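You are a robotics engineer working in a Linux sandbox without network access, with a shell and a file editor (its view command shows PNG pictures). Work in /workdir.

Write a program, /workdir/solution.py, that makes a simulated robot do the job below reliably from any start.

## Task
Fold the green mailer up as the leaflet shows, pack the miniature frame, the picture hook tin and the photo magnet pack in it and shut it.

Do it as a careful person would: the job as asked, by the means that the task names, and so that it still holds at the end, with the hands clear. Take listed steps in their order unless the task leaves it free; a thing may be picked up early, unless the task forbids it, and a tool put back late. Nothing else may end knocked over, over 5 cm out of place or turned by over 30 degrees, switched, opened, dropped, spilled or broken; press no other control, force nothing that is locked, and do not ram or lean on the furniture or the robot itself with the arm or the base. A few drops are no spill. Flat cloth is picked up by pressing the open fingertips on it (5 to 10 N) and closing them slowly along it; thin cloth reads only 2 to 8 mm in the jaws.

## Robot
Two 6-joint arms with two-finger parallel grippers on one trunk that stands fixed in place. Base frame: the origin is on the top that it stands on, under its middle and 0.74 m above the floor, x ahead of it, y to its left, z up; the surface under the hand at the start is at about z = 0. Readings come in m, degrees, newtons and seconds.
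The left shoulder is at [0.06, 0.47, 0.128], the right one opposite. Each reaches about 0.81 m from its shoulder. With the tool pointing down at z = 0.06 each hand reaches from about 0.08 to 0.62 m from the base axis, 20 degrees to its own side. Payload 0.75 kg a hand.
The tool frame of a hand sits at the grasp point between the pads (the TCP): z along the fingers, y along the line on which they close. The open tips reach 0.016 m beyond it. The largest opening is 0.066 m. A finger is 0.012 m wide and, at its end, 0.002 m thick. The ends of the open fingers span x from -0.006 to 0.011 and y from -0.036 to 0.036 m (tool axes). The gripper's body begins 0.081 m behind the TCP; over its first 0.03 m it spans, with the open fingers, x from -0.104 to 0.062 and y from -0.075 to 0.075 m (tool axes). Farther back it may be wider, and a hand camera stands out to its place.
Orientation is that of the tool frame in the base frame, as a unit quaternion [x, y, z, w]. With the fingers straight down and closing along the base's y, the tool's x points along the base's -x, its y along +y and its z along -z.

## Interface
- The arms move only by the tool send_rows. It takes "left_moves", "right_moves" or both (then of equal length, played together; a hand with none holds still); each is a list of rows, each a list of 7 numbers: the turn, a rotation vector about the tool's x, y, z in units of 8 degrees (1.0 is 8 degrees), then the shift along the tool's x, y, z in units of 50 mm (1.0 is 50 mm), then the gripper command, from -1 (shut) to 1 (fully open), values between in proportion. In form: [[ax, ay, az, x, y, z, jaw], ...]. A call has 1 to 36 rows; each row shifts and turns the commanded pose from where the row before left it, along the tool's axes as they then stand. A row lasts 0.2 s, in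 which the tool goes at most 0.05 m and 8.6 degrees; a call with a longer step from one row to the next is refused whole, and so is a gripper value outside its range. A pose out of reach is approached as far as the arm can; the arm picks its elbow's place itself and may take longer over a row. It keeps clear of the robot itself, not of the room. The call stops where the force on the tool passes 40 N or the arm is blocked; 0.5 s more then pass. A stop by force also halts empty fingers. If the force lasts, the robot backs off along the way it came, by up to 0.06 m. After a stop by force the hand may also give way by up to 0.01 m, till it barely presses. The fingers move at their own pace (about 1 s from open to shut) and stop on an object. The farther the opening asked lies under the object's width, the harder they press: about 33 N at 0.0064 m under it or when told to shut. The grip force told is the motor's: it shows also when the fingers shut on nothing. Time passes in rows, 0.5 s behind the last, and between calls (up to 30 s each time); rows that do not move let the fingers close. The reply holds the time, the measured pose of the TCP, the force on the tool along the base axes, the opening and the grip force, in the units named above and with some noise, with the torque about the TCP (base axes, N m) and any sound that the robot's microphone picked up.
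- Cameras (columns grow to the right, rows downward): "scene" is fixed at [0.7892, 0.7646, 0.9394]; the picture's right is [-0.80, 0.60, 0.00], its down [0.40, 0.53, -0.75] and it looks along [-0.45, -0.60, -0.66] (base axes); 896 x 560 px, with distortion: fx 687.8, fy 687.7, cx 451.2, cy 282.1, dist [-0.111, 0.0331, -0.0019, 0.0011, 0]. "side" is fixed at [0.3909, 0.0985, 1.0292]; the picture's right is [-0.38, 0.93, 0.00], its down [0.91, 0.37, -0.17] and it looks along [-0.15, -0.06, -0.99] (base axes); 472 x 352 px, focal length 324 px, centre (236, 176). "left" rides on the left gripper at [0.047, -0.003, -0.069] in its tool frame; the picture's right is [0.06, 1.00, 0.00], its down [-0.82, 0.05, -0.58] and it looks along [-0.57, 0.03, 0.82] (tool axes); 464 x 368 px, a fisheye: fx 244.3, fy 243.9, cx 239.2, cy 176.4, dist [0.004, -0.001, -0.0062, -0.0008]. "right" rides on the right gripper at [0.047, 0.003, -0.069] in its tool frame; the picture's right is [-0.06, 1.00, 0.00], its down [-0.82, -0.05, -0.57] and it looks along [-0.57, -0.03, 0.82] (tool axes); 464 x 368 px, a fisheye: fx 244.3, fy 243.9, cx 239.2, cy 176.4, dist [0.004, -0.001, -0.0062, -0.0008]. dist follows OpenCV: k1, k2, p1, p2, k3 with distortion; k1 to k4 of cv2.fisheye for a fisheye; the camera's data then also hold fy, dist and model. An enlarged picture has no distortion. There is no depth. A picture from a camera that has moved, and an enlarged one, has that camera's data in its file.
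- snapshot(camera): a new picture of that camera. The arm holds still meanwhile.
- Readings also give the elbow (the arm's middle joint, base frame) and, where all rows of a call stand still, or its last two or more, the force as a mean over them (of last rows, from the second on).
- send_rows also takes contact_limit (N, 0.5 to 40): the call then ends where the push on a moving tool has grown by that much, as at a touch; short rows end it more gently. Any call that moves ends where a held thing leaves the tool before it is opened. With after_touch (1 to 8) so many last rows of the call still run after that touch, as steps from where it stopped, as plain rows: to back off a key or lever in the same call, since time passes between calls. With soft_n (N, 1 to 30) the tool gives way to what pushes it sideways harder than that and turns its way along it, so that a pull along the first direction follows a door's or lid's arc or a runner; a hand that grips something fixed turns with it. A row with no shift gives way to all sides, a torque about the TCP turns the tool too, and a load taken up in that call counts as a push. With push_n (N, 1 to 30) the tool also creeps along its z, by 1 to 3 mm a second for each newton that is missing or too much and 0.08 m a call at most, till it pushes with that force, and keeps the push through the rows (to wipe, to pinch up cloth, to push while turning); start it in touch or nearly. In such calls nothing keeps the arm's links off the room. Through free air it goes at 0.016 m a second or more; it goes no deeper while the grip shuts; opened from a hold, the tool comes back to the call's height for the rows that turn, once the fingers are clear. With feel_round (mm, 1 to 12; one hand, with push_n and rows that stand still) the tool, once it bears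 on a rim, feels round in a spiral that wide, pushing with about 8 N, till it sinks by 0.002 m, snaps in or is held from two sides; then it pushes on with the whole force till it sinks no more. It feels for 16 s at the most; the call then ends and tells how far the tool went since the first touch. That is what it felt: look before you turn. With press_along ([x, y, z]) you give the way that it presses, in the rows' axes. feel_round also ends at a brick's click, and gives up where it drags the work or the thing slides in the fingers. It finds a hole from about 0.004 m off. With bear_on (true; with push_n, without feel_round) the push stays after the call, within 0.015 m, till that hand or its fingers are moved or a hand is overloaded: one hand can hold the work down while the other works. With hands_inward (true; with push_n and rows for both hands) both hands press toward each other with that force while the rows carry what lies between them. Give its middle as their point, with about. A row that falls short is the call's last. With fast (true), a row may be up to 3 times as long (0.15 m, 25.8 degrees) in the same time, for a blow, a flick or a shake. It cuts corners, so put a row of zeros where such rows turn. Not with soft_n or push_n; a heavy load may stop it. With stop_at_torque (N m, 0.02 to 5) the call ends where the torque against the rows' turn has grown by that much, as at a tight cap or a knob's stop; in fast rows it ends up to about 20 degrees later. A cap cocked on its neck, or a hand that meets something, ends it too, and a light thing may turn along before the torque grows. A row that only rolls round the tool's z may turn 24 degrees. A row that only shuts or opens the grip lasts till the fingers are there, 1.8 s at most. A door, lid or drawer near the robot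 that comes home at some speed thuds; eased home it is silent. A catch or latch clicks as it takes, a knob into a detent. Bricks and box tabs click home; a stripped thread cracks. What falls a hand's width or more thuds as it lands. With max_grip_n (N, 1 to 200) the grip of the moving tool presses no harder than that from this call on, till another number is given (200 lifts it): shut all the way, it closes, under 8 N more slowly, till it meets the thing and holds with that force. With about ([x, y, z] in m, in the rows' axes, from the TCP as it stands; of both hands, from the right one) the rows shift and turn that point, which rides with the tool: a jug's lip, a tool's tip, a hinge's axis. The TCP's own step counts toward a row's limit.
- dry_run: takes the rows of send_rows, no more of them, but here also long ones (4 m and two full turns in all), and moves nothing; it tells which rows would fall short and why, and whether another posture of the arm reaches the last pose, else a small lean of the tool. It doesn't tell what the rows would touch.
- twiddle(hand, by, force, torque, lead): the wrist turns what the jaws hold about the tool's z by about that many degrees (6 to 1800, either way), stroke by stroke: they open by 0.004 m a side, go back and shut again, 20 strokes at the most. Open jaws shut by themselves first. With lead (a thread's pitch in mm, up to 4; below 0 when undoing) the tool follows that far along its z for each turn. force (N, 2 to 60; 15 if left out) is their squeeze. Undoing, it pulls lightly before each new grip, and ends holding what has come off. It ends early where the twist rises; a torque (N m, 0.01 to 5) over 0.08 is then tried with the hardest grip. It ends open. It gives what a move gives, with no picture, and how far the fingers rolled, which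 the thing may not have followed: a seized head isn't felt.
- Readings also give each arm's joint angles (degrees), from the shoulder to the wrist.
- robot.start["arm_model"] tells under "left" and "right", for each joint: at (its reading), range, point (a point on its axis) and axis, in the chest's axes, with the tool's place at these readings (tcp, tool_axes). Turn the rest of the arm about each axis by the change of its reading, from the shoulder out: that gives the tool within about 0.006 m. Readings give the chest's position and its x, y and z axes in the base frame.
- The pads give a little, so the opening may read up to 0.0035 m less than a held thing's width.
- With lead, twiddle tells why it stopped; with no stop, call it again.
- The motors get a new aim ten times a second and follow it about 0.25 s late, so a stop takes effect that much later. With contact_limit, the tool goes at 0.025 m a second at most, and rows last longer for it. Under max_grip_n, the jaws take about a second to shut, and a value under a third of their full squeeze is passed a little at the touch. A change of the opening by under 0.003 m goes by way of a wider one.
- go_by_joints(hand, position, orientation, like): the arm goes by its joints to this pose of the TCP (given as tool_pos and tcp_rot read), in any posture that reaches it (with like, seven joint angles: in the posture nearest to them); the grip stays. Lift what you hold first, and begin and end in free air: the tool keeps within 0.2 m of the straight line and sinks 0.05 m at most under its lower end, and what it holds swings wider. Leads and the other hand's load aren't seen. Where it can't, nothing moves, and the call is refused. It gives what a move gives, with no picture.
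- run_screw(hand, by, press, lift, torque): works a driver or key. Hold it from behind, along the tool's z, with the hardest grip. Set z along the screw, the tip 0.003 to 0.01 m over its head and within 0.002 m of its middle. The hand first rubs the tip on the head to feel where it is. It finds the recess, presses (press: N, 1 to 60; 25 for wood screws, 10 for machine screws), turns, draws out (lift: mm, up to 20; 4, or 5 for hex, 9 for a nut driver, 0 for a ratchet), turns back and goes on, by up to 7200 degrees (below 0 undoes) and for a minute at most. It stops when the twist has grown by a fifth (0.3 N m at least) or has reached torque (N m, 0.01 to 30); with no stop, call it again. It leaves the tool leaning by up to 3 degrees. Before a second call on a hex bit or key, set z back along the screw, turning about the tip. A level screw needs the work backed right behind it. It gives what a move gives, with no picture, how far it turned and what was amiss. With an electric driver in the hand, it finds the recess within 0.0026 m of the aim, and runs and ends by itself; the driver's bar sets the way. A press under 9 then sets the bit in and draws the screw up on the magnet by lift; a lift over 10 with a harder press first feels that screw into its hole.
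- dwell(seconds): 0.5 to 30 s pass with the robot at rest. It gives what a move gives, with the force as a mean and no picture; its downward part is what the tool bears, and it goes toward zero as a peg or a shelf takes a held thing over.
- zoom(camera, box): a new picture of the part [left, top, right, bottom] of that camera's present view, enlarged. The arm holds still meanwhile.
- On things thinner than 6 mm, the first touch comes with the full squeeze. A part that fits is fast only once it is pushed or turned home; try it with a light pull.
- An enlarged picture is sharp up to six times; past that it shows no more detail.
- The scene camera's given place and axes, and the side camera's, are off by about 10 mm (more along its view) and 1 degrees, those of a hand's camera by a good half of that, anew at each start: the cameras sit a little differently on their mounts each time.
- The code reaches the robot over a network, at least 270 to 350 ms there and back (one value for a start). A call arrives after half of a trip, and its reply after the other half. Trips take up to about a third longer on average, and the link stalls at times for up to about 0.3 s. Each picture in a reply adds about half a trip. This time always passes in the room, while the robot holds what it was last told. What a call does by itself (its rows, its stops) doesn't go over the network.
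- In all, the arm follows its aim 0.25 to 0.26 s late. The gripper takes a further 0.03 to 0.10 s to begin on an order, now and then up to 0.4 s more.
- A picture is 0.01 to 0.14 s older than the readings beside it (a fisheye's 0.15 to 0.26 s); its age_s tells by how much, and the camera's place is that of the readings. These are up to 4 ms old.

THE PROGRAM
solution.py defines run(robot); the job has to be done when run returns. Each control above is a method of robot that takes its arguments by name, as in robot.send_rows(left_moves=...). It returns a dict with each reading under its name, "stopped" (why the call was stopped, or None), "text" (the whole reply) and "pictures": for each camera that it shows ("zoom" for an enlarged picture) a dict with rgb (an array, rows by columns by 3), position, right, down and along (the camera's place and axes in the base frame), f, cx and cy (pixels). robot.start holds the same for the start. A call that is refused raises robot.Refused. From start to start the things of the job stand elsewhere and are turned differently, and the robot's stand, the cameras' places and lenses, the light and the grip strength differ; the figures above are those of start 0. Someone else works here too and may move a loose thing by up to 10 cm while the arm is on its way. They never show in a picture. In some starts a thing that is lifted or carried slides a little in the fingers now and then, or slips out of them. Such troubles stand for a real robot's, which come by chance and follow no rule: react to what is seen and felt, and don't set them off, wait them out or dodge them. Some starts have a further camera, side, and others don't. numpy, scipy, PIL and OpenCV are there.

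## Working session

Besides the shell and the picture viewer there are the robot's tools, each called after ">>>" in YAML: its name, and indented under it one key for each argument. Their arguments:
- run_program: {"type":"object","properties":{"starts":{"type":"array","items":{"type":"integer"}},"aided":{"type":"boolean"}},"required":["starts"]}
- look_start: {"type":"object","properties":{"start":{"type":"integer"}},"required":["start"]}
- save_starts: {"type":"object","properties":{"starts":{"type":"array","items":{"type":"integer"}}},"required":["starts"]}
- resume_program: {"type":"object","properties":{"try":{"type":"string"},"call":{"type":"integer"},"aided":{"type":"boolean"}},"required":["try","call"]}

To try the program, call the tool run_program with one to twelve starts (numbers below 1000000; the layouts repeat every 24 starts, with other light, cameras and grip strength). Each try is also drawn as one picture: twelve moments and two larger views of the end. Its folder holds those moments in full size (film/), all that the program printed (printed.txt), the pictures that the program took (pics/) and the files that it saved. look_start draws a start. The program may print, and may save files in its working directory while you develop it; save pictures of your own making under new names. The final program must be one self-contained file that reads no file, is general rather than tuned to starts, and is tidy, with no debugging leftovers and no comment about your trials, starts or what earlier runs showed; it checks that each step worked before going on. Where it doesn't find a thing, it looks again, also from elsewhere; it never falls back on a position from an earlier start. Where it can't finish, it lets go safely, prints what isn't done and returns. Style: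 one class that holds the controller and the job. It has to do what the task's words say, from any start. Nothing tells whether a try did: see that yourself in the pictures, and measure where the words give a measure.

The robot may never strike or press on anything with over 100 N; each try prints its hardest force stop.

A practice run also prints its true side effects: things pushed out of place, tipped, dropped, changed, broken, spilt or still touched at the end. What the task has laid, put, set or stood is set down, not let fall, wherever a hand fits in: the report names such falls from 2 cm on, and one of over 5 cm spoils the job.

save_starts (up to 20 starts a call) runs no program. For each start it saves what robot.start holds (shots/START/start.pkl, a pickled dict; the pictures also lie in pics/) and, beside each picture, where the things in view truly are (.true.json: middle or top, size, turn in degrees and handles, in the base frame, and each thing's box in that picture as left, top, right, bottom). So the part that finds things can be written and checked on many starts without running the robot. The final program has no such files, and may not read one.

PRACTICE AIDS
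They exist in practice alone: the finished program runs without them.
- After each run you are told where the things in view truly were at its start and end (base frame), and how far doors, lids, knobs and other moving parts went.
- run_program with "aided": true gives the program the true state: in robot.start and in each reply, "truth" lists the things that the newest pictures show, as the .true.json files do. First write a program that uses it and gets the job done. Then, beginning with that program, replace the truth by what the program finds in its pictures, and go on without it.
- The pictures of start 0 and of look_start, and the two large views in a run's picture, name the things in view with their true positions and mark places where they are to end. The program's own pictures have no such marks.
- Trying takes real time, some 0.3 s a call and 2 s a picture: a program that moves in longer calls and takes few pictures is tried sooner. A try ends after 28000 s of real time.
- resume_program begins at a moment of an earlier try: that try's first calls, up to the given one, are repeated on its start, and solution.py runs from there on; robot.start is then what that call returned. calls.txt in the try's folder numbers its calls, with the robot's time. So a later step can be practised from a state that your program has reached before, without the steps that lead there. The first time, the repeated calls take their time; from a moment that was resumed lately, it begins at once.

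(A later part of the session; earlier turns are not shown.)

>>> run_program:
  starts: [0,3,5,7,9,12,13,14,15,17,18,19]
  aided: true

```text
start 0: the program ran to its end; ended at 1088 s after 656 calls; force stops 0; side effects: none; picture: runs/074_start0/film.png
truly, at the start (base frame, m): green mailer middle [0.234, -0.135, 0.002], turned 114.0 degrees; miniature frame middle [0.125, 0.318, 0.013], turned -114.0 degrees; green mailer inside top [0.231, -0.136, 0.003], turned 114.0 degrees; picture hook tin middle [0.203, 0.284, 0.013], turned -114.0 degrees; photo magnet pack middle [0.28, 0.25, 0.013], turned -114.0 degrees; green mailer front wall middle [0.318, -0.097, 0.002], turned to 0.0 degrees (shut 90.0, open 0.0); green mailer right front ear middle [0.269, 0.008, 0.002], turned to -0.0 degrees (shut 90.0, open 0.0); green mailer left front ear middle [0.365, -0.202, 0.002], turned to -0.0 degrees (shut 90.0, open 0.0); green mailer right outer wall middle [0.181, -0.017, 0.002], turned to -0.0 degrees (shut 90.0, open 0.0); green mailer right wall top middle [0.165, 0.018, 0.002], turned to 0.0 degrees (shut 90.0, open 0.0); gift tray middle [0.203, 0.284, 0.006], turned -114.0 degrees; green mailer right inner wall middle [0.149, 0.053, 0.002], turned to 0.0 degrees (shut 90.0, open 0.0); green mailer left outer wall middle [0.288, -0.252, 0.002], turned to -0.0 degrees (shut 90.0, open 0.0); green mailer back wall middle [0.151, -0.173, 0.002], turned to -0.0 degrees (shut 90.0, open 0.0); green mailer right back ear middle [0.104, -0.067, 0.002], turned to 0.0 degrees (shut 90.0, open 0.0); green mailer left wall top middle [0.304, -0.288, 0.002], turned to 0.0 degrees (shut 90.0, open 0.0)
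truly, at the end (base frame, m): green mailer middle [0.275, 0.015, 0.002], turned 93.0 degrees; miniature frame middle [0.268, 0.015, 0.011], turned 2.0 degrees; green mailer inside top [0.271, 0.015, 0.003], turned 93.0 degrees; picture hook tin middle [0.266, 0.015, 0.027], turned -60.0 degrees; photo magnet pack middle [0.265, 0.014, 0.043], turned -178.0 degrees; gift tray middle [0.203, 0.284, 0.006], turned -114.0 degrees; green mailer right wall top middle [0.271, 0.105, 0.073], turned to 82.5 degrees (shut 90.0, open 0.0); green mailer right outer wall middle [0.271, 0.109, 0.037], turned to 89.7 degrees (shut 90.0, open 0.0); green mailer right front ear middle [0.307, 0.107, 0.038], turned to 89.6 degrees (shut 90.0, open 0.0); green mailer right inner wall middle [0.271, 0.102, 0.038], turned to 96.9 degrees (shut 90.0, open 0.0); green mailer right back ear middle [0.241, 0.104, 0.035], turned to 89.5 degrees (shut 90.0, open 0.0); green mailer right lid wing middle [0.27, 0.097, 0.044], turned to 91.5 degrees (shut 90.0, open 0.0); green mailer left wall top middle [0.279, -0.075, 0.073], turned to 82.8 degrees (shut 90.0, open 0.0); green mailer left outer wall middle [0.279, -0.078, 0.037], turned to 89.6 degrees (shut 90.0, open 0.0); green mailer left back ear middle [0.249, -0.076, 0.035], turned to 89.5 degrees (shut 90.0, open 0.0); green mailer left inner wall middle [0.279, -0.071, 0.038], turned to 96.5 degrees (shut 90.0, open 0.0)
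truly, parts that move: green mailer front wall turns from 90 (shut) to 0 (open) degrees: 0 at the start, 0 to 146.9 on the way, 83.2 at the end; green mailer right front ear turns from 90 (shut) to 0 (open) degrees: -0 at the start, -23.6 to 172 on the way, 89.6 at the end; green mailer left front ear turns from 90 (shut) to 0 (open) degrees: -0 at the start, -23.6 to 172 on the way, 89.7 at the end; green mailer right outer wall turns from 90 (shut) to 0 (open) degrees: -0 at the start, -4 to 90.4 on the way, 89.7 at the end; green mailer right wall top turns from 90 (shut) to 0 (open) degrees: 0 at the start, 0 to 97.6 on the way, 82.5 at the end; green mailer right inner wall turns from 90 (shut) to 0 (open) degrees: 0 at the start, 0 to 109.9 on the way, 96.9 at the end; green mailer left outer wall turns from 90 (shut) to 0 (open) degrees: -0 at the start, -0.2 to 90.4 on the way, 89.6 at the end; green mailer back wall turns from 90 (shut) to 0 (open) degrees: -0 at the start, -0.1 to 158.5 on the way, 91.1 at the end

start 3: the program ran to its end; ended at 1094 s after 670 calls; force stops 0; side effects: none; picture: runs/074_start3/film.png
truly, at the start (base frame, m): green mailer middle [0.262, -0.066, 0.002], turned 80.0 degrees; miniature frame middle [0.368, 0.298, 0.013], turned 75.0 degrees; green mailer inside top [0.258, -0.066, 0.003], turned 80.0 degrees; picture hook tin middle [0.286, 0.32, 0.013], turned 75.0 degrees; photo magnet pack middle [0.204, 0.342, 0.013], turned 75.0 degrees; gift tray middle [0.286, 0.32, 0.006], turned 75.0 degrees; green mailer left inner wall middle [0.227, -0.269, 0.002], turned to 0.0 degrees (shut 90.0, open 0.0); green mailer left front ear middle [0.332, -0.195, 0.002], turned to -0.0 degrees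 (shut 90.0, open 0.0); green mailer left wall top middle [0.234, -0.232, 0.002], turned to 0.0 degrees (shut 90.0, open 0.0); green mailer left outer wall middle [0.24, -0.193, 0.002], turned to -0.0 degrees (shut 90.0, open 0.0); green mailer right inner wall middle [0.298, 0.137, 0.002], turned to 0.0 degrees (shut 90.0, open 0.0); green mailer right wall top middle [0.291, 0.099, 0.002], turned to 0.0 degrees (shut 90.0, open 0.0); green mailer left back ear middle [0.153, -0.164, 0.002], turned to 0.0 degrees (shut 90.0, open 0.0); green mailer front wall middle [0.353, -0.082, 0.002], turned to 0.0 degrees (shut 90.0, open 0.0)
truly, at the end (base frame, m): green mailer middle [0.275, 0.011, 0.002], turned 91.0 degrees; miniature frame middle [0.271, 0.01, 0.011], turned -179.0 degrees; green mailer inside top [0.271, 0.011, 0.003], turned 91.0 degrees; picture hook tin middle [0.266, 0.01, 0.027], turned 110.0 degrees; photo magnet pack middle [0.269, 0.01, 0.043], turned -179.0 degrees; gift tray middle [0.286, 0.32, 0.006], turned 75.0 degrees; green mailer right wall top middle [0.273, 0.101, 0.073], turned to 81.6 degrees (shut 90.0, open 0.0); green mailer right outer wall middle [0.273, 0.104, 0.037], turned to 89.7 degrees (shut 90.0, open 0.0); green mailer right front ear middle [0.305, 0.102, 0.036], turned to 89.5 degrees (shut 90.0, open 0.0); green mailer right inner wall middle [0.273, 0.097, 0.039], turned to 97.7 degrees (shut 90.0, open 0.0); green mailer right back ear middle [0.242, 0.1, 0.035], turned to 89.5 degrees (shut 90.0, open 0.0); green mailer right lid wing middle [0.271, 0.092, 0.044], turned to 91.7 degrees (shut 90.0, open 0.0); green mailer left wall top middle [0.277, -0.079, 0.073], turned to 82.4 degrees (shut 90.0, open 0.0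); green mailer left outer wall middle [0.277, -0.083, 0.037], turned to 89.7 degrees (shut 90.0, open 0.0); green mailer left back ear middle [0.246, -0.08, 0.035], turned to 89.5 degrees (shut 90.0, open 0.0); green mailer left inner wall middle [0.277, -0.076, 0.038], turned to 97.0 degrees (shut 90.0, open 0.0)
truly, parts that move: green mailer left inner wall turns from 90 (shut) to 0 (open) degrees: 0 at the start, 0 to 108.9 on the way, 97 at the end; green mailer left front ear turns from 90 (shut) to 0 (open) degrees: -0 at the start, -27.8 to 172 on the way, 89.5 at the end; green mailer left wall top turns from 90 (shut) to 0 (open) degrees: 0 at the start, -0.6 to 98 on the way, 82.4 at the end; green mailer left outer wall turns from 90 (shut) to 0 (open) degrees: -0 at the start, -0.7 to 90.4 on the way, 89.7 at the end; green mailer right inner wall turns from 90 (shut) to 0 (open) degrees: 0 at the start, 0 to 109.8 on the way, 97.7 at the end; green mailer right wall top turns from 90 (shut) to 0 (open) degrees: 0 at the start, -0.1 to 95.2 on the way, 81.6 at the end; green mailer left back ear turns from 90 (shut) to 0 (open) degrees: 0 at the start, -64.6 to 172 on the way, 89.5 at the end; green mailer front wall turns from 90 (shut) to 0 (open) degrees: 0 at the start, 0 to 148.7 on the way, 88.4 at the end

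start 5: the program ran to its end; ended at 922 s after 516 calls; force stops 0; side effects: none; picture: runs/074_start5/film.png
truly, at the start (base frame, m): green mailer middle [0.156, -0.089, 0.002], turned 114.0 degrees; miniature frame middle [0.017, 0.307, 0.013], turned -94.0 degrees; green mailer inside top [0.152, -0.091, 0.003], turned 114.0 degrees; picture hook tin middle [0.102, 0.301, 0.013], turned -94.0 degrees; photo magnet pack middle [0.187, 0.295, 0.013], turned -94.0 degrees; green mailer left inner wall middle [0.24, -0.277, 0.002], turned to 0.0 degrees (shut 90.0, open 0.0); green mailer left wall top middle [0.225, -0.242, 0.002], turned to 0.0 degrees (shut 90.0, open 0.0); gift tray middle [0.102, 0.301, 0.006], turned -94.0 degrees; green mailer left outer wall middle [0.209, -0.207, 0.002], turned to -0.0 degrees (shut 90.0, open 0.0); green mailer left front ear middle [0.286, -0.157, 0.002], turned to -0.0 degrees (shut 90.0, open 0.0); green mailer left back ear middle [0.12, -0.231, 0.002], turned to 0.0 degrees (shut 90.0, open 0.0)
truly, at the end (base frame, m): green mailer middle [0.274, 0.014, 0.002], turned 90.0 degrees; miniature frame middle [0.266, 0.014, 0.011], turned 0.0 degrees; green mailer inside top [0.27, 0.014, 0.003], turned 90.0 degrees; picture hook tin middle [0.264, 0.014, 0.027], turned -18.0 degrees; photo magnet pack middle [0.266, 0.014, 0.043], turned -180.0 degrees; gift tray middle [0.102, 0.301, 0.006], turned -94.0 degrees; green mailer right wall top middle [0.274, 0.104, 0.073], turned to 82.8 degrees (shut 90.0, open 0.0); green mailer right outer wall middle [0.274, 0.107, 0.037], turned to 89.7 degrees (shut 90.0, open 0.0); green mailer right back ear middle [0.243, 0.104, 0.035],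 turned to 89.5 degrees (shut 90.0, open 0.0); green mailer right front ear middle [0.31, 0.104, 0.038], turned to 89.9 degrees (shut 90.0, open 0.0); green mailer right inner wall middle [0.274, 0.1, 0.038], turned to 96.6 degrees (shut 90.0, open 0.0); green mailer right lid wing middle [0.272, 0.095, 0.044], turned to 91.4 degrees (shut 90.0, open 0.0); green mailer left wall top middle [0.273, -0.076, 0.073], turned to 82.2 degrees (shut 90.0, open 0.0); green mailer left outer wall middle [0.273, -0.08, 0.037], turned to 89.7 degrees (shut 90.0, open 0.0); green mailer left back ear middle [0.242, -0.076, 0.035], turned to 89.5 degrees (shut 90.0, open 0.0); green mailer left front ear middle [0.309, -0.076, 0.038], turned to 89.9 degrees (shut 90.0, open 0.0)
truly, parts that move: green mailer left inner wall turns from 90 (shut) to 0 (open) degrees: 0 at the start, 0 to 109.7 on the way, 97.2 at the end; green mailer left wall top turns from 90 (shut) to 0 (open) degrees: 0 at the start, -0.7 to 98 on the way, 82.2 at the end; green mailer left outer wall turns from 90 (shut) to 0 (open) degrees: -0 at the start, -0.1 to 90.4 on the way, 89.7 at the end; green mailer left front ear turns from 90 (shut) to 0 (open) degrees: -0 at the start, -27.8 to 172 on the way, 89.9 at the end; green mailer left back ear turns from 90 (shut) to 0 (open) degrees: 0 at the start, -62.3 to 172 on the way, 89.5 at the end; green mailer left lid wing turns from 90 (shut) to 0 (open) degrees: 0 at the start, -0.7 to 172 on the way, 91.6 at the end; green mailer back wall turns from 90 (shut) to 0 (open) degrees: -0 at the start, -0 to 157.3 on the way, 91.1 at the end; green mailer right front ear turns from 90 (shut) to 0 (open) degrees: -0 at the start, -27.8 to 172 on the way, 89.9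 at the end

start 7: the program ran to its end; ended at 1020 s after 626 calls; force stops 3, the hardest at 47 N; side effects: none; picture: runs/074_start7/film.png
truly, at the start (base frame, m): green mailer middle [0.318, -0.109, 0.002], turned 83.0 degrees; miniature frame middle [0.247, 0.238, 0.013], turned 6.0 degrees; green mailer inside top [0.314, -0.108, 0.003], turned 83.0 degrees; picture hook tin middle [0.238, 0.322, 0.013], turned 6.0 degrees; photo magnet pack middle [0.229, 0.407, 0.013], turned 6.0 degrees; green mailer right outer wall middle [0.335, 0.019, 0.002], turned to -0.0 degrees (shut 90.0, open 0.0); green mailer right back ear middle [0.243, 0.017, 0.002], turned to 0.0 degrees (shut 90.0, open 0.0); green mailer right wall top middle [0.34, 0.057, 0.002], turned to 0.0 degrees (shut 90.0, open 0.0); green mailer right inner wall middle [0.345, 0.095, 0.002], turned to 0.0 degrees (shut 90.0, open 0.0); green mailer back wall middle [0.227, -0.097, 0.002], turned to -0.0 degrees (shut 90.0, open 0.0); green mailer right front ear middle [0.423, -0.007, 0.002], turned to -0.0 degrees (shut 90.0, open 0.0); green mailer right lid wing middle [0.151, 0.022, 0.002], turned to 0.0 degrees (shut 90.0, open 0.0); green mailer front wall middle [0.409, -0.121, 0.002], turned to 0.0 degrees (shut 90.0, open 0.0); green mailer lid middle [0.137, -0.085, 0.002], turned to -0.0 degrees (shut 90.0, open 0.0); green mailer left back ear middle [0.213, -0.211, 0.002], turned to 0.0 degrees (shut 90.0, open 0.0); green mailer left outer wall middle [0.301, -0.237, 0.002], turned to -0.0 degrees (shut 90.0, open 0.0)
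truly, at the end (base frame, m): green mailer middle [0.285, 0.015, 0.002], turned 92.0 degrees; miniature frame middle [0.275, 0.014, 0.011], turned 2.0 degrees; green mailer inside top [0.281, 0.015, 0.003], turned 92.0 degrees; picture hook tin middle [0.276, 0.016, 0.027], turned 47.0 degrees; photo magnet pack middle [0.278, 0.015, 0.043], turned 1.0 degrees; gift tray middle [0.238, 0.322, 0.006], turned 6.0 degrees; green mailer right wall top middle [0.281, 0.105, 0.073], turned to 83.9 degrees (shut 90.0, open 0.0); green mailer right outer wall middle [0.281, 0.108, 0.037], turned to 89.6 degrees (shut 90.0, open 0.0); green mailer right front ear middle [0.313, 0.106, 0.036], turned to 89.5 degrees (shut 90.0, open 0.0); green mailer right inner wall middle [0.282, 0.101, 0.038], turned to 95.5 degrees (shut 90.0, open 0.0); green mailer right lid wing middle [0.28, 0.096, 0.044], turned to 91.0 degrees (shut 90.0, open 0.0); green mailer left wall top middle [0.288, -0.075, 0.073], turned to 83.9 degrees (shut 90.0, open 0.0); green mailer left outer wall middle [0.288, -0.079, 0.037], turned to 89.6 degrees (shut 90.0, open 0.0); green mailer left back ear middle [0.257, -0.077, 0.035], turned to 89.5 degrees (shut 90.0, open 0.0); green mailer left inner wall middle [0.288, -0.072, 0.038], turned to 95.5 degrees (shut 90.0, open 0.0); green mailer left front ear middle [0.32, -0.074, 0.036], turned to 89.5 degrees (shut 90.0, open 0.0)
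truly, parts that move: green mailer right outer wall turns from 90 (shut) to 0 (open) degrees: -0 at the start, -4.4 to 90.4 on the way, 89.6 at the end; green mailer right back ear turns from 90 (shut) to 0 (open) degrees: 0 at the start, -60.7 to 172 on the way, 89.5 at the end; green mailer right wall top turns from 90 (shut) to 0 (open) degrees: 0 at the start, 0 to 98.2 on the way, 83.9 at the end; green mailer right inner wall turns from 90 (shut) to 0 (open) degrees: 0 at the start, 0 to 109.4 on the way, 95.5 at the end; green mailer back wall turns from 90 (shut) to 0 (open) degrees: -0 at the start, -0 to 158.3 on the way, 91.1 at the end; green mailer right front ear turns from 90 (shut) to 0 (open) degrees: -0 at the start, -28.2 to 172 on the way, 89.5 at the end; green mailer right lid wing turns from 90 (shut) to 0 (open) degrees: 0 at the start, -21.9 to 172 on the way, 91 at the end; green mailer front wall turns from 90 (shut) to 0 (open) degrees: 0 at the start, 0 to 148.9 on the way, 88.9 at the end

start 9: the program ran to its end; ended at 989 s after 592 calls; force stops 0; side effects: none; picture: runs/074_start9/film.png
truly, at the start (base frame, m): green mailer middle [0.271, -0.109, 0.002], turned 80.0 degrees; miniature frame middle [0.214, 0.269, 0.013], turned -46.0 degrees; green mailer inside top [0.267, -0.109, 0.003], turned 80.0 degrees; picture hook tin middle [0.275, 0.328, 0.013], turned -46.0 degrees; photo magnet pack middle [0.336, 0.387, 0.013], turned -46.0 degrees; green mailer right front ear middle [0.38, -0.012, 0.002], turned to -0.0 degrees (shut 90.0, open 0.0); green mailer right outer wall middle [0.294, 0.018, 0.002], turned to -0.0 degrees (shut 90.0, open 0.0); green mailer front wall middle [0.361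, -0.125, 0.002], turned to 0.0 degrees (shut 90.0, open 0.0); green mailer right wall top middle [0.3, 0.056, 0.002], turned to 0.0 degrees (shut 90.0, open 0.0); green mailer right inner wall middle [0.307, 0.093, 0.002], turned to 0.0 degrees (shut 90.0, open 0.0); green mailer right back ear middle [0.202, 0.02, 0.002], turned to 0.0 degrees (shut 90.0, open 0.0); green mailer back wall middle [0.18, -0.093, 0.002], turned to -0.0 degrees (shut 90.0, open 0.0); green mailer left front ear middle [0.34, -0.239, 0.002], turned to -0.0 degrees (shut 90.0, open 0.0); green mailer left outer wall middle [0.248, -0.236, 0.002], turned to -0.0 degrees (shut 90.0, open 0.0); green mailer right lid wing middle [0.111, 0.029, 0.002], turned to 0.0 degrees (shut 90.0, open 0.0); gift tray middle [0.275, 0.328, 0.006], turned -46.0 degrees
truly, at the end (base frame, m): green mailer middle [0.273, 0.017, 0.002], turned 91.0 degrees; miniature frame middle [0.266, 0.018, 0.011], turned 0.0 degrees; green mailer inside top [0.269, 0.017, 0.003], turned 91.0 degrees; photo magnet pack middle [0.267, 0.017, 0.043], turned -1.0 degrees; gift tray middle [0.275, 0.328, 0.006], turned -46.0 degrees; green mailer right wall top middle [0.272, 0.107, 0.073], turned to 83.4 degrees (shut 90.0, open 0.0); green mailer right outer wall middle [0.272, 0.111, 0.037], turned to 89.6 degrees (shut 90.0, open 0.0); green mailer right front ear middle [0.308, 0.107, 0.038], turned to 89.9 degrees (shut 90.0, open 0.0); green mailer right back ear middle [0.241, 0.107, 0.035], turned to 89.5 degrees (shut 90.0, open 0.0); green mailer right inner wall middle [0.272, 0.103, 0.038], turned to 96.0 degrees (shut 90.0, open 0.0); green mailer right lid wing middle [0.27, 0.099, 0.044], turned to 91.0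 degrees (shut 90.0, open 0.0); green mailer left wall top middle [0.275, -0.073, 0.073], turned to 82.1 degrees (shut 90.0, open 0.0); green mailer left outer wall middle [0.275, -0.076, 0.037], turned to 89.7 degrees (shut 90.0, open 0.0); green mailer left back ear middle [0.244, -0.074, 0.035], turned to 89.5 degrees (shut 90.0, open 0.0); green mailer left front ear middle [0.31, -0.072, 0.038], turned to 89.9 degrees (shut 90.0, open 0.0); green mailer left inner wall middle [0.275, -0.069, 0.039], turned to 97.3 degrees (shut 90.0, open 0.0)
truly, parts that move: green mailer right front ear turns from 90 (shut) to 0 (open) degrees: -0 at the start, -27.2 to 172 on the way, 89.9 at the end; green mailer right outer wall turns from 90 (shut) to 0 (open) degrees: -0 at the start, -0.2 to 90.4 on the way, 89.6 at the end; green mailer front wall turns from 90 (shut) to 0 (open) degrees: 0 at the start, 0 to 148.2 on the way, 83 at the end; green mailer right wall top turns from 90 (shut) to 0 (open) degrees: 0 at the start, 0 to 97.9 on the way, 83.4 at the end; green mailer right inner wall turns from 90 (shut) to 0 (open) degrees: 0 at the start, 0 to 108.9 on the way, 96 at the end; green mailer right back ear turns from 90 (shut) to 0 (open) degrees: 0 at the start, -61 to 172 on the way, 89.5 at the end; green mailer back wall turns from 90 (shut) to 0 (open) degrees: -0 at the start, -0 to 158.5 on the way, 91.1 at the end; green mailer left front ear turns from 90 (shut) to 0 (open) degrees: -0 at the start, -27.2 to 172 on the way, 89.9 at the end

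start 12: the program ran to its end; ended at 984 s after 590 calls; force stops 1, the hardest at 40 N; side effects: none; picture: runs/074_start12/film.png
truly, at the start (base frame, m): green mailer middle [0.245, -0.146, 0.002], turned 67.0 degrees; miniature frame middle [0.222, 0.281, 0.013], turned -45.0 degrees; green mailer inside top [0.242, -0.144, 0.003], turned 67.0 degrees; picture hook tin middle [0.282, 0.342, 0.013], turned -45.0 degrees; photo magnet pack middle [0.342, 0.402, 0.013], turned -45.0 degrees; green mailer right wall top middle [0.312, 0.008, 0.002], turned to 0.0 degrees (shut 90.0, open 0.0); green mailer right outer wall middle [0.296, -0.027, 0.002], turned to -0.0 degrees (shut 90.0, open 0.0); green mailer right inner wall middle [0.327, 0.044, 0.002], turned to 0.0 degrees (shut 90.0, open 0.0); green mailer right back ear middle [0.208, -0.004, 0.002], turned to 0.0 degrees (shut 90.0, open 0.0); green mailer right front ear middle [0.374, -0.076, 0.002], turned to -0.0 degrees (shut 90.0, open 0.0); green mailer right lid wing middle [0.121, 0.026, 0.002], turned to 0.0 degrees (shut 90.0, open 0.0); green mailer back wall middle [0.161, -0.109, 0.002], turned to -0.0 degrees (shut 90.0, open 0.0); green mailer front wall middle [0.33, -0.182, 0.002], turned to 0.0 degrees (shut 90.0, open 0.0); green mailer lid middle [0.078, -0.074, 0.002], turned to -0.0 degrees (shut 90.0, open 0.0); gift tray middle [0.282, 0.342, 0.006], turned -45.0 degrees; green mailer left back ear middle [0.117, -0.216, 0.002], turned to 0.0 degrees (shut 90.0, open 0.0)
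truly, at the end (base frame, m): green mailer middle [0.27, 0.014, 0.002], turned 89.0 degrees; miniature frame middle [0.261, 0.016, 0.011], turned -1.0 degrees; green mailer inside top [0.266, 0.014, 0.003], turned 89.0 degrees; picture hook tin middle [0.262, 0.015, 0.027], turned -16.0 degrees; photo magnet pack middle [0.261, 0.014, 0.043], turned -2.0 degrees; gift tray middle [0.282, 0.342, 0.006], turned -45.0 degrees; green mailer right wall top middle [0.271, 0.104, 0.073], turned to 82.8 degrees (shut 90.0, open 0.0); green mailer right outer wall middle [0.271, 0.108, 0.037], turned to 89.7 degrees (shut 90.0, open 0.0); green mailer right front ear middle [0.303, 0.104, 0.036], turned to 89.5 degrees (shut 90.0, open 0.0); green mailer right inner wall middle [0.271, 0.1, 0.038], turned to 96.6 degrees (shut 90.0, open 0.0); green mailer right lid wing middle [0.269, 0.096, 0.044], turned to 91.1 degrees (shut 90.0, open 0.0); green mailer left wall top middle [0.269, -0.076, 0.073], turned to 83.4 degrees (shut 90.0, open 0.0); green mailer left outer wall middle [0.269, -0.079, 0.037], turned to 89.6 degrees (shut 90.0, open 0.0); green mailer left back ear middle [0.238, -0.076, 0.035], turned to 89.5 degrees (shut 90.0, open 0.0); green mailer left front ear middle [0.301, -0.076, 0.036], turned to 89.5 degrees (shut 90.0, open 0.0); green mailer left inner wall middle [0.269, -0.072, 0.038], turned to 95.9 degrees (shut 90.0, open 0.0)
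truly, parts that move: green mailer right wall top turns from 90 (shut) to 0 (open) degrees: 0 at the start, 0 to 97.9 on the way, 82.8 at the end; green mailer right outer wall turns from 90 (shut) to 0 (open) degrees: -0 at the start, -3.6 to 90.4 on the way, 89.7 at the end; green mailer right inner wall turns from 90 (shut) to 0 (open) degrees: 0 at the start, -0.1 to 109.9 on the way, 96.6 at the end; green mailer right back ear turns from 90 (shut) to 0 (open) degrees: 0 at the start, -59.8 to 172 on the way, 89.5 at the end; green mailer right front ear turns from 90 (shut) to 0 (open) degrees: -0 at the start, -27.4 to 172 on the way, 89.5 at the end; green mailer right lid wing turns from 90 (shut) to 0 (open) degrees: 0 at the start, -20.2 to 172 on the way, 91.1 at the end; green mailer back wall turns from 90 (shut) to 0 (open) degrees: -0 at the start, -0 to 158 on the way, 91.1 at the end; green mailer front wall turns from 90 (shut) to 0 (open) degrees: 0 at the start, 0 to 148.3 on the way, 88.6 at the end

start 13: the program ran to its end; ended at 658 s after 403 calls; force stops 0; side effects: none; picture: runs/074_start13/film.png
truly, at the start (base frame, m): green mailer middle [0.301, -0.123, 0.002], turned 93.0 degrees; miniature frame middle [0.207, 0.389, 0.013], turned -144.0 degrees; green mailer inside top [0.297, -0.123, 0.003], turned 93.0 degrees; picture hook tin middle [0.257, 0.321, 0.013], turned -144.0 degrees; photo magnet pack middle [0.307, 0.252, 0.013], turned -144.0 degrees; green mailer right outer wall middle [0.295, 0.006, 0.002], turned to -0.0 degrees (shut 90.0, open 0.0); green mailer right wall top middle [0.293, 0.045, 0.002], turned to 0.0 degrees (shut 90.0, open 0.0); green mailer right back ear middle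 [0.205, -0.012, 0.002], turned to 0.0 degrees (shut 90.0, open 0.0); green mailer right inner wall middle [0.292, 0.083, 0.002], turned to 0.0 degrees (shut 90.0, open 0.0); green mailer right front ear middle [0.386, -0.004, 0.002], turned to -0.0 degrees (shut 90.0, open 0.0); green mailer back wall middle [0.209, -0.127, 0.002], turned to -0.0 degrees (shut 90.0, open 0.0); green mailer front wall middle [0.393, -0.119, 0.002], turned to 0.0 degrees (shut 90.0, open 0.0); green mailer right lid wing middle [0.114, -0.023, 0.002], turned to 0.0 degrees (shut 90.0, open 0.0); green mailer lid middle [0.119, -0.132, 0.002], turned to -0.0 degrees (shut 90.0, open 0.0); green mailer left outer wall middle [0.307, -0.252, 0.002], turned to -0.0 degrees (shut 90.0, open 0.0); green mailer left back ear middle [0.216, -0.242, 0.002], turned to 0.0 degrees (shut 90.0, open 0.0)
truly, at the end (base frame, m): green mailer middle [0.28, 0.014, 0.002], turned 91.0 degrees; miniature frame middle [0.207, 0.389, 0.013], turned -144.0 degrees; green mailer inside top [0.276, 0.014, 0.003], turned 91.0 degrees; picture hook tin middle [0.257, 0.321, 0.013], turned -144.0 degrees; photo magnet pack middle [0.307, 0.252, 0.013], turned -144.0 degrees; gift tray middle [0.257, 0.321, 0.006], turned -144.0 degrees; green mailer right lid wing middle [0.22, 0.122, 0.127], turned to -0.3 degrees (shut 90.0, open 0.0); green mailer left lid wing middle [0.222, -0.095, 0.127], turned to -0.4 degrees (shut 90.0, open 0.0); green mailer right wall top middle [0.279, 0.104, 0.073], turned to 83.5 degrees (shut 90.0, open 0.0); green mailer right outer wall middle [0.279, 0.107, 0.037], turned to 89.6 degrees (shut 90.0, open 0.0); green mailer right back ear middle [0.247, 0.104, 0.036],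 turned to 89.5 degrees (shut 90.0, open 0.0); green mailer right front ear middle [0.313, 0.104, 0.037], turned to 89.6 degrees (shut 90.0, open 0.0); green mailer right inner wall middle [0.279, 0.1, 0.038], turned to 95.9 degrees (shut 90.0, open 0.0); green mailer left wall top middle [0.281, -0.076, 0.073], turned to 82.6 degrees (shut 90.0, open 0.0); green mailer left outer wall middle [0.281, -0.08, 0.037], turned to 89.6 degrees (shut 90.0, open 0.0); green mailer left back ear middle [0.249, -0.077, 0.036], turned to 89.5 degrees (shut 90.0, open 0.0)
truly, parts that move: green mailer right outer wall turns from 90 (shut) to 0 (open) degrees: -0 at the start, -0 to 90.4 on the way, 89.6 at the end; green mailer right wall top turns from 90 (shut) to 0 (open) degrees: 0 at the start, -0.1 to 98.1 on the way, 83.5 at the end; green mailer right back ear turns from 90 (shut) to 0 (open) degrees: 0 at the start, -60.3 to 172 on the way, 89.5 at the end; green mailer right inner wall turns from 90 (shut) to 0 (open) degrees: 0 at the start, -0.1 to 108.9 on the way, 95.9 at the end; green mailer right front ear turns from 90 (shut) to 0 (open) degrees: -0 at the start, -26.9 to 172 on the way, 89.6 at the end; green mailer back wall turns from 90 (shut) to 0 (open) degrees: -0 at the start, -0 to 158.1 on the way, 89.3 at the end; green mailer front wall turns from 90 (shut) to 0 (open) degrees: 0 at the start, 0 to 148.1 on the way, 86.1 at the end; green mailer right lid wing turns from 90 (shut) to 0 (open) degrees: 0 at the start, -0.4 to 0.3 on the way, -0.3 at the end

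start 14: the program ran to its end; ended at 1113 s after 690 calls; force stops 1, the hardest at 40 N; side effects: gift frame on the floor; gift hooks on the floor; gift magnets on the floor; picture: runs/074_start14/film.png
truly, at the start (base frame, m): green mailer middle [0.216, -0.095, 0.002], turned 67.0 degrees; miniature frame middle [0.035, 0.229, 0.013], turned -89.0 degrees; green mailer inside top [0.213, -0.094, 0.003], turned 67.0 degrees; picture hook tin middle [0.12, 0.23, 0.013], turned -89.0 degrees; photo magnet pack middle [0.205, 0.232, 0.013], turned -89.0 degrees; green mailer right front ear middle [0.345, -0.025, 0.002], turned to -0.0 degrees (shut 90.0, open 0.0); green mailer right outer wall middle [0.267, 0.023, 0.002], turned to -0.0 degrees (shut 90.0, open 0.0); green mailer right wall top middle [0.282, 0.059, 0.002], turned to 0.0 degrees (shut 90.0, open 0.0); green mailer front wall middle [0.301, -0.131, 0.002], turned to 0.0 degrees (shut 90.0, open 0.0); green mailer right inner wall middle [0.297, 0.094, 0.002], turned to 0.0 degrees (shut 90.0, open 0.0); green mailer right back ear middle [0.178, 0.046, 0.002], turned to 0.0 degrees (shut 90.0, open 0.0); green mailer back wall middle [0.132, -0.059, 0.002], turned to -0.0 degrees (shut 90.0, open 0.0); green mailer left front ear middle [0.255, -0.237, 0.002], turned to -0.0 degrees (shut 90.0, open 0.0); green mailer left outer wall middle [0.166, -0.214, 0.002], turned to -0.0 degrees (shut 90.0, open 0.0); green mailer right lid wing middle [0.091, 0.076, 0.002], turned to 0.0 degrees (shut 90.0, open 0.0); gift tray middle [0.12, 0.23, 0.006], turned -89.0 degrees
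truly, at the end (base frame, m): green mailer middle [0.573, 0.033, -0.571], turned 91.0 degrees; miniature frame middle [0.464, 0.089, -0.729], turned 172.0 degrees; green mailer inside top [0.576, 0.033, -0.574], turned 91.0 degrees; picture hook tin middle [0.448, 0.027, -0.713], turned -179.0 degrees; photo magnet pack middle [0.464, 0.026, -0.729], turned 6.0 degrees; gift tray middle [0.12, 0.23, 0.006], turned -89.0 degrees
truly, parts that move: green mailer right front ear turns from 90 (shut) to 0 (open) degrees: -0 at the start, -29.5 to 172 on the way, 89.5 at the end; green mailer right outer wall turns from 90 (shut) to 0 (open) degrees: -0 at the start, -3.4 to 90.4 on the way, 89.6 at the end; green mailer right wall top turns from 90 (shut) to 0 (open) degrees: 0 at the start, 0 to 99.2 on the way, 84.4 at the end; green mailer front wall turns from 90 (shut) to 0 (open) degrees: 0 at the start, 0 to 149.3 on the way, 87.7 at the end; green mailer right inner wall turns from 90 (shut) to 0 (open) degrees: 0 at the start, -0.1 to 109.1 on the way, 95.1 at the end; green mailer right back ear turns from 90 (shut) to 0 (open) degrees: 0 at the start, -59.4 to 172 on the way, 89.5 at the end; green mailer back wall turns from 90 (shut) to 0 (open) degrees: -0 at the start, -0 to 157.8 on the way, 91.1 at the end; green mailer left front ear turns from 90 (shut) to 0 (open) degrees: -0 at the start, -29.5 to 172 on the way, 89.5 at the end

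start 15: the program ran to its end; ended at 1080 s after 682 calls; force stops 1, the hardest at 40 N; side effects: none; picture: runs/074_start15/film.png
truly, at the start (base frame, m): green mailer middle [0.266, -0.094, 0.002], turned 63.0 degrees; miniature frame middle [0.263, 0.465, 0.013], turned 180.0 degrees; green mailer inside top [0.262, -0.093, 0.003], turned 63.0 degrees; picture hook tin middle [0.262, 0.38, 0.013], turned 180.0 degrees; photo magnet pack middle [0.262, 0.295, 0.013], turned 180.0 degrees; green mailer right outer wall middle [0.325, 0.02, 0.002], turned to -0.0 degrees (shut 90.0, open 0.0); green mailer right back ear middle [0.238, 0.05, 0.002], turned to 0.0 degrees (shut 90.0, open 0.0); green mailer right wall top middle [0.343, 0.055, 0.002], turned to 0.0 degrees (shut 90.0, open 0.0); green mailer right inner wall middle [0.361, 0.089, 0.002], turned to 0.0 degrees (shut 90.0, open 0.0); green mailer back wall middle [0.184, -0.052, 0.002], turned to -0.0 degrees (shut 90.0, open 0.0); green mailer right front ear middle [0.399, -0.034, 0.002], turned to -0.0 degrees (shut 90.0, open 0.0); green mailer right lid wing middle [0.154, 0.086, 0.002], turned to 0.0 degrees (shut 90.0, open 0.0); green mailer front wall middle [0.347, -0.137, 0.002], turned to 0.0 degrees (shut 90.0, open 0.0); green mailer lid middle [0.104, -0.01, 0.002], turned to -0.0 degrees (shut 90.0, open 0.0); gift tray middle [0.262, 0.38, 0.006], turned 180.0 degrees; green mailer left back ear middle [0.132, -0.155, 0.002], turned to 0.0 degrees (shut 90.0, open 0.0)
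truly, at the end (base frame, m): green mailer middle [0.274, 0.02, 0.002], turned 91.0 degrees; miniature frame middle [0.267, 0.019, 0.011], turned -179.0 degrees; picture hook tin middle [0.266, 0.019, 0.027], turned -158.0 degrees; photo magnet pack middle [0.264, 0.019, 0.043], turned -179.0 degrees; gift tray middle [0.262, 0.38, 0.006], turned 180.0 degrees; green mailer right wall top middle [0.273, 0.11, 0.073], turned to 83.5 degrees (shut 90.0, open 0.0); green mailer right outer wall middle [0.273, 0.113, 0.037], turned to 89.6 degrees (shut 90.0, open 0.0); green mailer right front ear middle [0.308, 0.11, 0.038], turned to 89.8 degrees (shut 90.0, open 0.0); green mailer right inner wall middle [0.273, 0.106, 0.038], turned to 95.9 degrees (shut 90.0, open 0.0); green mailer right lid wing middle [0.271, 0.101, 0.044], turned to 90.9 degrees (shut 90.0, open 0.0); green mailer left wall top middle [0.275, -0.07, 0.073], turned to 82.9 degrees (shut 90.0, open 0.0); green mailer left outer wall middle [0.275, -0.074, 0.037], turned to 89.6 degrees (shut 90.0, open 0.0); green mailer left back ear middle [0.244, -0.071, 0.035], turned to 89.5 degrees (shut 90.0, open 0.0); green mailer left front ear middle [0.31, -0.07, 0.038], turned to 89.8 degrees (shut 90.0, open 0.0); green mailer left inner wall middle [0.275, -0.067, 0.038], turned to 96.5 degrees (shut 90.0, open 0.0); green mailer left lid wing middle [0.273, -0.062, 0.044], turned to 91.1 degrees (shut 90.0, open 0.0)
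truly, parts that move: green mailer right outer wall turns from 90 (shut) to 0 (open) degrees: -0 at the start, -3.8 to 90.4 on the way, 89.6 at the end; green mailer right back ear turns from 90 (shut) to 0 (open) degrees: 0 at the start, -60.5 to 172 on the way, 89.5 at the end; green mailer right wall top turns from 90 (shut) to 0 (open) degrees: 0 at the start, 0 to 99.2 on the way, 83.5 at the end; green mailer right inner wall turns from 90 (shut) to 0 (open) degrees: 0 at the start, 0 to 108.9 on the way, 95.9 at the end; green mailer back wall turns from 90 (shut) to 0 (open) degrees: -0 at the start, -0 to 158.4 on the way, 91.1 at the end; green mailer right front ear turns from 90 (shut) to 0 (open) degrees: -0 at the start, -27.8 to 172 on the way, 89.8 at the end; green mailer right lid wing turns from 90 (shut) to 0 (open) degrees: 0 at the start, -18.7 to 172 on the way, 90.9 at the end; green mailer front wall turns from 90 (shut) to 0 (open) degrees: 0 at the start, 0 to 148.8 on the way, 83.1 at the end

start 17: the program ran to its end; ended at 1027 s after 619 calls; force stops 0; side effects: none; picture: runs/074_start17/film.png
truly, at the start (base frame, m): green mailer middle [0.191, -0.023, 0.002], turned 116.0 degrees; miniature frame middle [0.024, 0.257, 0.013], turned -76.0 degrees; green mailer inside top [0.187, -0.025, 0.003], turned 116.0 degrees; picture hook tin middle [0.107, 0.278, 0.013], turned -76.0 degrees; photo magnet pack middle [0.189, 0.298, 0.013], turned -76.0 degrees; green mailer left inner wall middle [0.282, -0.208, 0.002], turned to 0.0 degrees (shut 90.0, open 0.0); gift tray middle [0.107, 0.278, 0.006], turned -76.0 degrees; green mailer left wall top middle [0.265, -0.174, 0.002], turned to 0.0 degrees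 (shut 90.0, open 0.0); green mailer right front ear middle [0.221, 0.12, 0.002], turned to -0.0 degrees (shut 90.0, open 0.0); green mailer right inner wall middle [0.1, 0.162, 0.002], turned to 0.0 degrees (shut 90.0, open 0.0); green mailer left outer wall middle [0.248, -0.139, 0.002], turned to -0.0 degrees (shut 90.0, open 0.0); green mailer right wall top middle [0.117, 0.127, 0.002], turned to 0.0 degrees (shut 90.0, open 0.0); green mailer right outer wall middle [0.134, 0.092, 0.002], turned to -0.0 degrees (shut 90.0, open 0.0); green mailer left back ear middle [0.161, -0.167, 0.002], turned to 0.0 degrees (shut 90.0, open 0.0); green mailer left front ear middle [0.323, -0.087, 0.002], turned to -0.0 degrees (shut 90.0, open 0.0)
truly, at the end (base frame, m): green mailer middle [0.272, 0.021, 0.002], turned 92.0 degrees; miniature frame middle [0.264, 0.021, 0.011], turned 2.0 degrees; green mailer inside top [0.268, 0.021, 0.003], turned 92.0 degrees; picture hook tin middle [0.264, 0.019, 0.027], turned 3.0 degrees; photo magnet pack middle [0.264, 0.02, 0.043], turned -178.0 degrees; gift tray middle [0.107, 0.278, 0.006], turned -76.0 degrees; green mailer right wall top middle [0.268, 0.112, 0.073], turned to 84.4 degrees (shut 90.0, open 0.0); green mailer right outer wall middle [0.268, 0.115, 0.037], turned to 89.6 degrees (shut 90.0, open 0.0); green mailer right front ear middle [0.302, 0.113, 0.037], turned to 89.5 degrees (shut 90.0, open 0.0); green mailer right inner wall middle [0.269, 0.108, 0.038], turned to 95.0 degrees (shut 90.0, open 0.0); green mailer right back ear middle [0.238, 0.11, 0.035], turned to 89.5 degrees (shut 90.0, open 0.0); green mailer right lid wing middle [0.267, 0.103, 0.044], turned to 91.2 degrees (shut 90.0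, open 0.0); green mailer left wall top middle [0.275, -0.069, 0.073], turned to 82.4 degrees (shut 90.0, open 0.0); green mailer left outer wall middle [0.275, -0.072, 0.037], turned to 89.7 degrees (shut 90.0, open 0.0); green mailer left back ear middle [0.244, -0.07, 0.035], turned to 89.5 degrees (shut 90.0, open 0.0); green mailer left front ear middle [0.309, -0.067, 0.037], turned to 89.5 degrees (shut 90.0, open 0.0)
truly, parts that move: green mailer left inner wall turns from 90 (shut) to 0 (open) degrees: 0 at the start, 0 to 109.2 on the way, 97 at the end; green mailer left wall top turns from 90 (shut) to 0 (open) degrees: 0 at the start, -0.5 to 98.1 on the way, 82.4 at the end; green mailer right front ear turns from 90 (shut) to 0 (open) degrees: -0 at the start, -25.9 to 172 on the way, 89.5 at the end; green mailer right inner wall turns from 90 (shut) to 0 (open) degrees: 0 at the start, -0.1 to 107.8 on the way, 95 at the end; green mailer left outer wall turns from 90 (shut) to 0 (open) degrees: -0 at the start, -0.1 to 90.4 on the way, 89.7 at the end; green mailer right wall top turns from 90 (shut) to 0 (open) degrees: 0 at the start, 0 to 98.1 on the way, 84.4 at the end; green mailer right outer wall turns from 90 (shut) to 0 (open) degrees: -0 at the start, -4.5 to 90.4 on the way, 89.6 at the end; green mailer left back ear turns from 90 (shut) to 0 (open) degrees: 0 at the start, -64.1 to 172 on the way, 89.5 at the end

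start 18: the program ran to its end; ended at 994 s after 564 calls; force stops 0; side effects: none; picture: runs/074_start18/film.png
truly, at the start (base frame, m): green mailer middle [0.307, -0.112, 0.002], turned 107.0 degrees; miniature frame middle [0.186, 0.256, 0.013], turned -95.0 degrees; green mailer inside top [0.304, -0.113, 0.003], turned 107.0 degrees; picture hook tin middle [0.27, 0.248, 0.013], turned -95.0 degrees; photo magnet pack middle [0.355, 0.241, 0.013], turned -95.0 degrees; green mailer back wall middle [0.219, -0.14, 0.002], turned to -0.0 degrees (shut 90.0, open 0.0); green mailer right outer wall middle [0.269, 0.011, 0.002], turned to -0.0 degrees (shut 90.0, open 0.0); green mailer right back ear middle [0.186, -0.029, 0.002], turned to 0.0 degrees (shut 90.0, open 0.0); green mailer front wall middle [0.395, -0.085, 0.002], turned to 0.0 degrees (shut 90.0, open 0.0); green mailer right front ear middle [0.359, 0.025, 0.002], turned to -0.0 degrees (shut 90.0, open 0.0); green mailer right wall top middle [0.257, 0.048, 0.002], turned to 0.0 degrees (shut 90.0, open 0.0); gift tray middle [0.27, 0.248, 0.006], turned -95.0 degrees; green mailer right inner wall middle [0.246, 0.085, 0.002], turned to 0.0 degrees (shut 90.0, open 0.0); green mailer left outer wall middle [0.346, -0.235, 0.002], turned to -0.0 degrees (shut 90.0, open 0.0); green mailer left back ear middle [0.255, -0.249, 0.002], turned to 0.0 degrees (shut 90.0, open 0.0); green mailer lid middle [0.133, -0.166, 0.002], turned to -0.0 degrees (shut 90.0, open 0.0)
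truly, at the end (base frame, m): green mailer middle [0.404, 0.041, 0.002], turned 105.0 degrees; miniature frame middle [0.399, 0.032, 0.011], turned -165.0 degrees; green mailer inside top [0.4, 0.04, 0.003], turned 105.0 degrees; picture hook tin middle [0.398, 0.036, 0.027], turned -35.0 degrees; photo magnet pack middle [0.397, 0.038, 0.043], turned 14.0 degrees; gift tray middle [0.271, 0.249, 0.006], turned -95.0 degrees; green mailer right lid wing middle [0.371, 0.116, 0.116], turned to 91.3 degrees (shut 90.0, open 0.0); green mailer right wall top middle [0.381, 0.128, 0.073], turned to 83.7 degrees (shut 90.0, open 0.0); green mailer right outer wall middle [0.381, 0.131, 0.037], turned to 89.6 degrees (shut 90.0, open 0.0); green mailer right back ear middle [0.352, 0.12, 0.035], turned to 89.5 degrees (shut 90.0, open 0.0); green mailer right inner wall middle [0.382, 0.124, 0.038], turned to 95.6 degrees (shut 90.0, open 0.0); green mailer right front ear middle [0.412, 0.136, 0.036], turned to 89.5 degrees (shut 90.0, open 0.0); green mailer tuck flap middle [0.415, 0.043, 0.183], turned to 59.0 degrees (shut 90.0, open 0.0); green mailer left lid wing middle [0.412, -0.041, 0.116], turned to 91.3 degrees (shut 90.0, open 0.0); green mailer lid middle [0.368, 0.031, 0.125], turned to 17.7 degrees (shut 90.0, open 0.0)
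truly, parts that move: green mailer back wall turns from 90 (shut) to 0 (open) degrees: -0 at the start, -0 to 157.6 on the way, 91.1 at the end; green mailer right outer wall turns from 90 (shut) to 0 (open) degrees: -0 at the start, -3.8 to 90.4 on the way, 89.6 at the end; green mailer right back ear turns from 90 (shut) to 0 (open) degrees: 0 at the start, -58.8 to 172 on the way, 89.5 at the end; green mailer front wall turns from 90 (shut) to 0 (open) degrees: 0 at the start, 0 to 146.9 on the way, 89.3 at the end; green mailer right front ear turns from 90 (shut) to 0 (open) degrees: -0 at the start, -23.7 to 172 on the way, 89.5 at the end; green mailer right wall top turns from 90 (shut) to 0 (open) degrees: 0 at the start, 0 to 97.8 on the way, 83.7 at the end; green mailer right inner wall turns from 90 (shut) to 0 (open) degrees: 0 at the start, -0.1 to 109.4 on the way, 95.6 at the end; green mailer left outer wall turns from 90 (shut) to 0 (open) degrees: -0 at the start, -1.1 to 90.4 on the way, 89.6 at the end

start 19: the program ran to its end; ended at 989 s after 569 calls; force stops 0; side effects: none; picture: runs/074_start19/film.png
truly, at the start (base frame, m): green mailer middle [0.237, -0.027, 0.002], turned 123.0 degrees; miniature frame middle [0.231, 0.404, 0.013], turned -155.0 degrees; green mailer inside top [0.234, -0.029, 0.003], turned 123.0 degrees; picture hook tin middle [0.267, 0.327, 0.013], turned -155.0 degrees; photo magnet pack middle [0.303, 0.25, 0.013], turned -155.0 degrees; gift tray middle [0.267, 0.327, 0.006], turned -155.0 degrees; green mailer left inner wall middle [0.348, -0.2, 0.002], turned to 0.0 degrees (shut 90.0, open 0.0); green mailer left wall top middle [0.328, -0.168, 0.002], turned to 0.0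 degrees (shut 90.0, open 0.0); green mailer right front ear middle [0.251, 0.119, 0.002], turned to -0.0 degrees (shut 90.0, open 0.0); green mailer left back ear middle [0.223, -0.173, 0.002], turned to 0.0 degrees (shut 90.0, open 0.0); green mailer left outer wall middle [0.307, -0.135, 0.002], turned to -0.0 degrees (shut 90.0, open 0.0); green mailer right inner wall middle [0.126, 0.147, 0.002], turned to 0.0 degrees (shut 90.0, open 0.0); green mailer left lid wing middle [0.142, -0.216, 0.002], turned to 0.0 degrees (shut 90.0, open 0.0); green mailer right wall top middle [0.146, 0.115, 0.002], turned to 0.0 degrees (shut 90.0, open 0.0); green mailer right outer wall middle [0.167, 0.082, 0.002], turned to -0.0 degrees (shut 90.0, open 0.0); green mailer left front ear middle [0.375, -0.075, 0.002], turned to -0.0 degrees (shut 90.0, open 0.0)
truly, at the end (base frame, m): green mailer middle [0.279, 0.014, 0.002], turned 92.0 degrees; miniature frame middle [0.269, 0.012, 0.011], turned -178.0 degrees; green mailer inside top [0.275, 0.013, 0.003], turned 92.0 degrees; picture hook tin middle [0.268, 0.013, 0.027], turned -119.0 degrees; photo magnet pack middle [0.267, 0.014, 0.043], turned -178.0 degrees; gift tray middle [0.267, 0.327, 0.006], turned -155.0 degrees; green mailer right wall top middle [0.276, 0.104, 0.073], turned to 83.3 degrees (shut 90.0, open 0.0); green mailer right outer wall middle [0.276, 0.107, 0.037], turned to 89.6 degrees (shut 90.0, open 0.0); green mailer right front ear middle [0.308, 0.105, 0.036], turned to 89.5 degrees (shut 90.0, open 0.0); green mailer right back ear middle [0.246, 0.103, 0.035], turned to 89.5 degrees (shut 90.0, open 0.0); green mailer right inner wall middle [0.276, 0.1, 0.038], turned to 96.1 degrees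 (shut 90.0, open 0.0); green mailer right lid wing middle [0.275, 0.095, 0.044], turned to 91.1 degrees (shut 90.0, open 0.0); green mailer left wall top middle [0.282, -0.077, 0.073], turned to 81.6 degrees (shut 90.0, open 0.0); green mailer left outer wall middle [0.282, -0.08, 0.037], turned to 89.7 degrees (shut 90.0, open 0.0); green mailer left back ear middle [0.251, -0.077, 0.035], turned to 89.5 degrees (shut 90.0, open 0.0); green mailer left inner wall middle [0.282, -0.073, 0.039], turned to 97.8 degrees (shut 90.0, open 0.0)
truly, parts that move: green mailer left inner wall turns from 90 (shut) to 0 (open) degrees: 0 at the start, 0 to 109.1 on the way, 97.8 at the end; green mailer left wall top turns from 90 (shut) to 0 (open) degrees: 0 at the start, -0.6 to 97.8 on the way, 81.6 at the end; green mailer right front ear turns from 90 (shut) to 0 (open) degrees: -0 at the start, -22.9 to 172 on the way, 89.5 at the end; green mailer left back ear turns from 90 (shut) to 0 (open) degrees: 0 at the start, -63.9 to 172 on the way, 89.5 at the end; green mailer left outer wall turns from 90 (shut) to 0 (open) degrees: -0 at the start, -1.1 to 90.4 on the way, 89.7 at the end; green mailer right inner wall turns from 90 (shut) to 0 (open) degrees: 0 at the start, -0.1 to 109.6 on the way, 96.1 at the end; green mailer left lid wing turns from 90 (shut) to 0 (open) degrees: 0 at the start, -1 to 172 on the way, 91.3 at the end; green mailer right wall top turns from 90 (shut) to 0 (open) degrees: 0 at the start, 0 to 97.5 on the way, 83.3 at the end
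```

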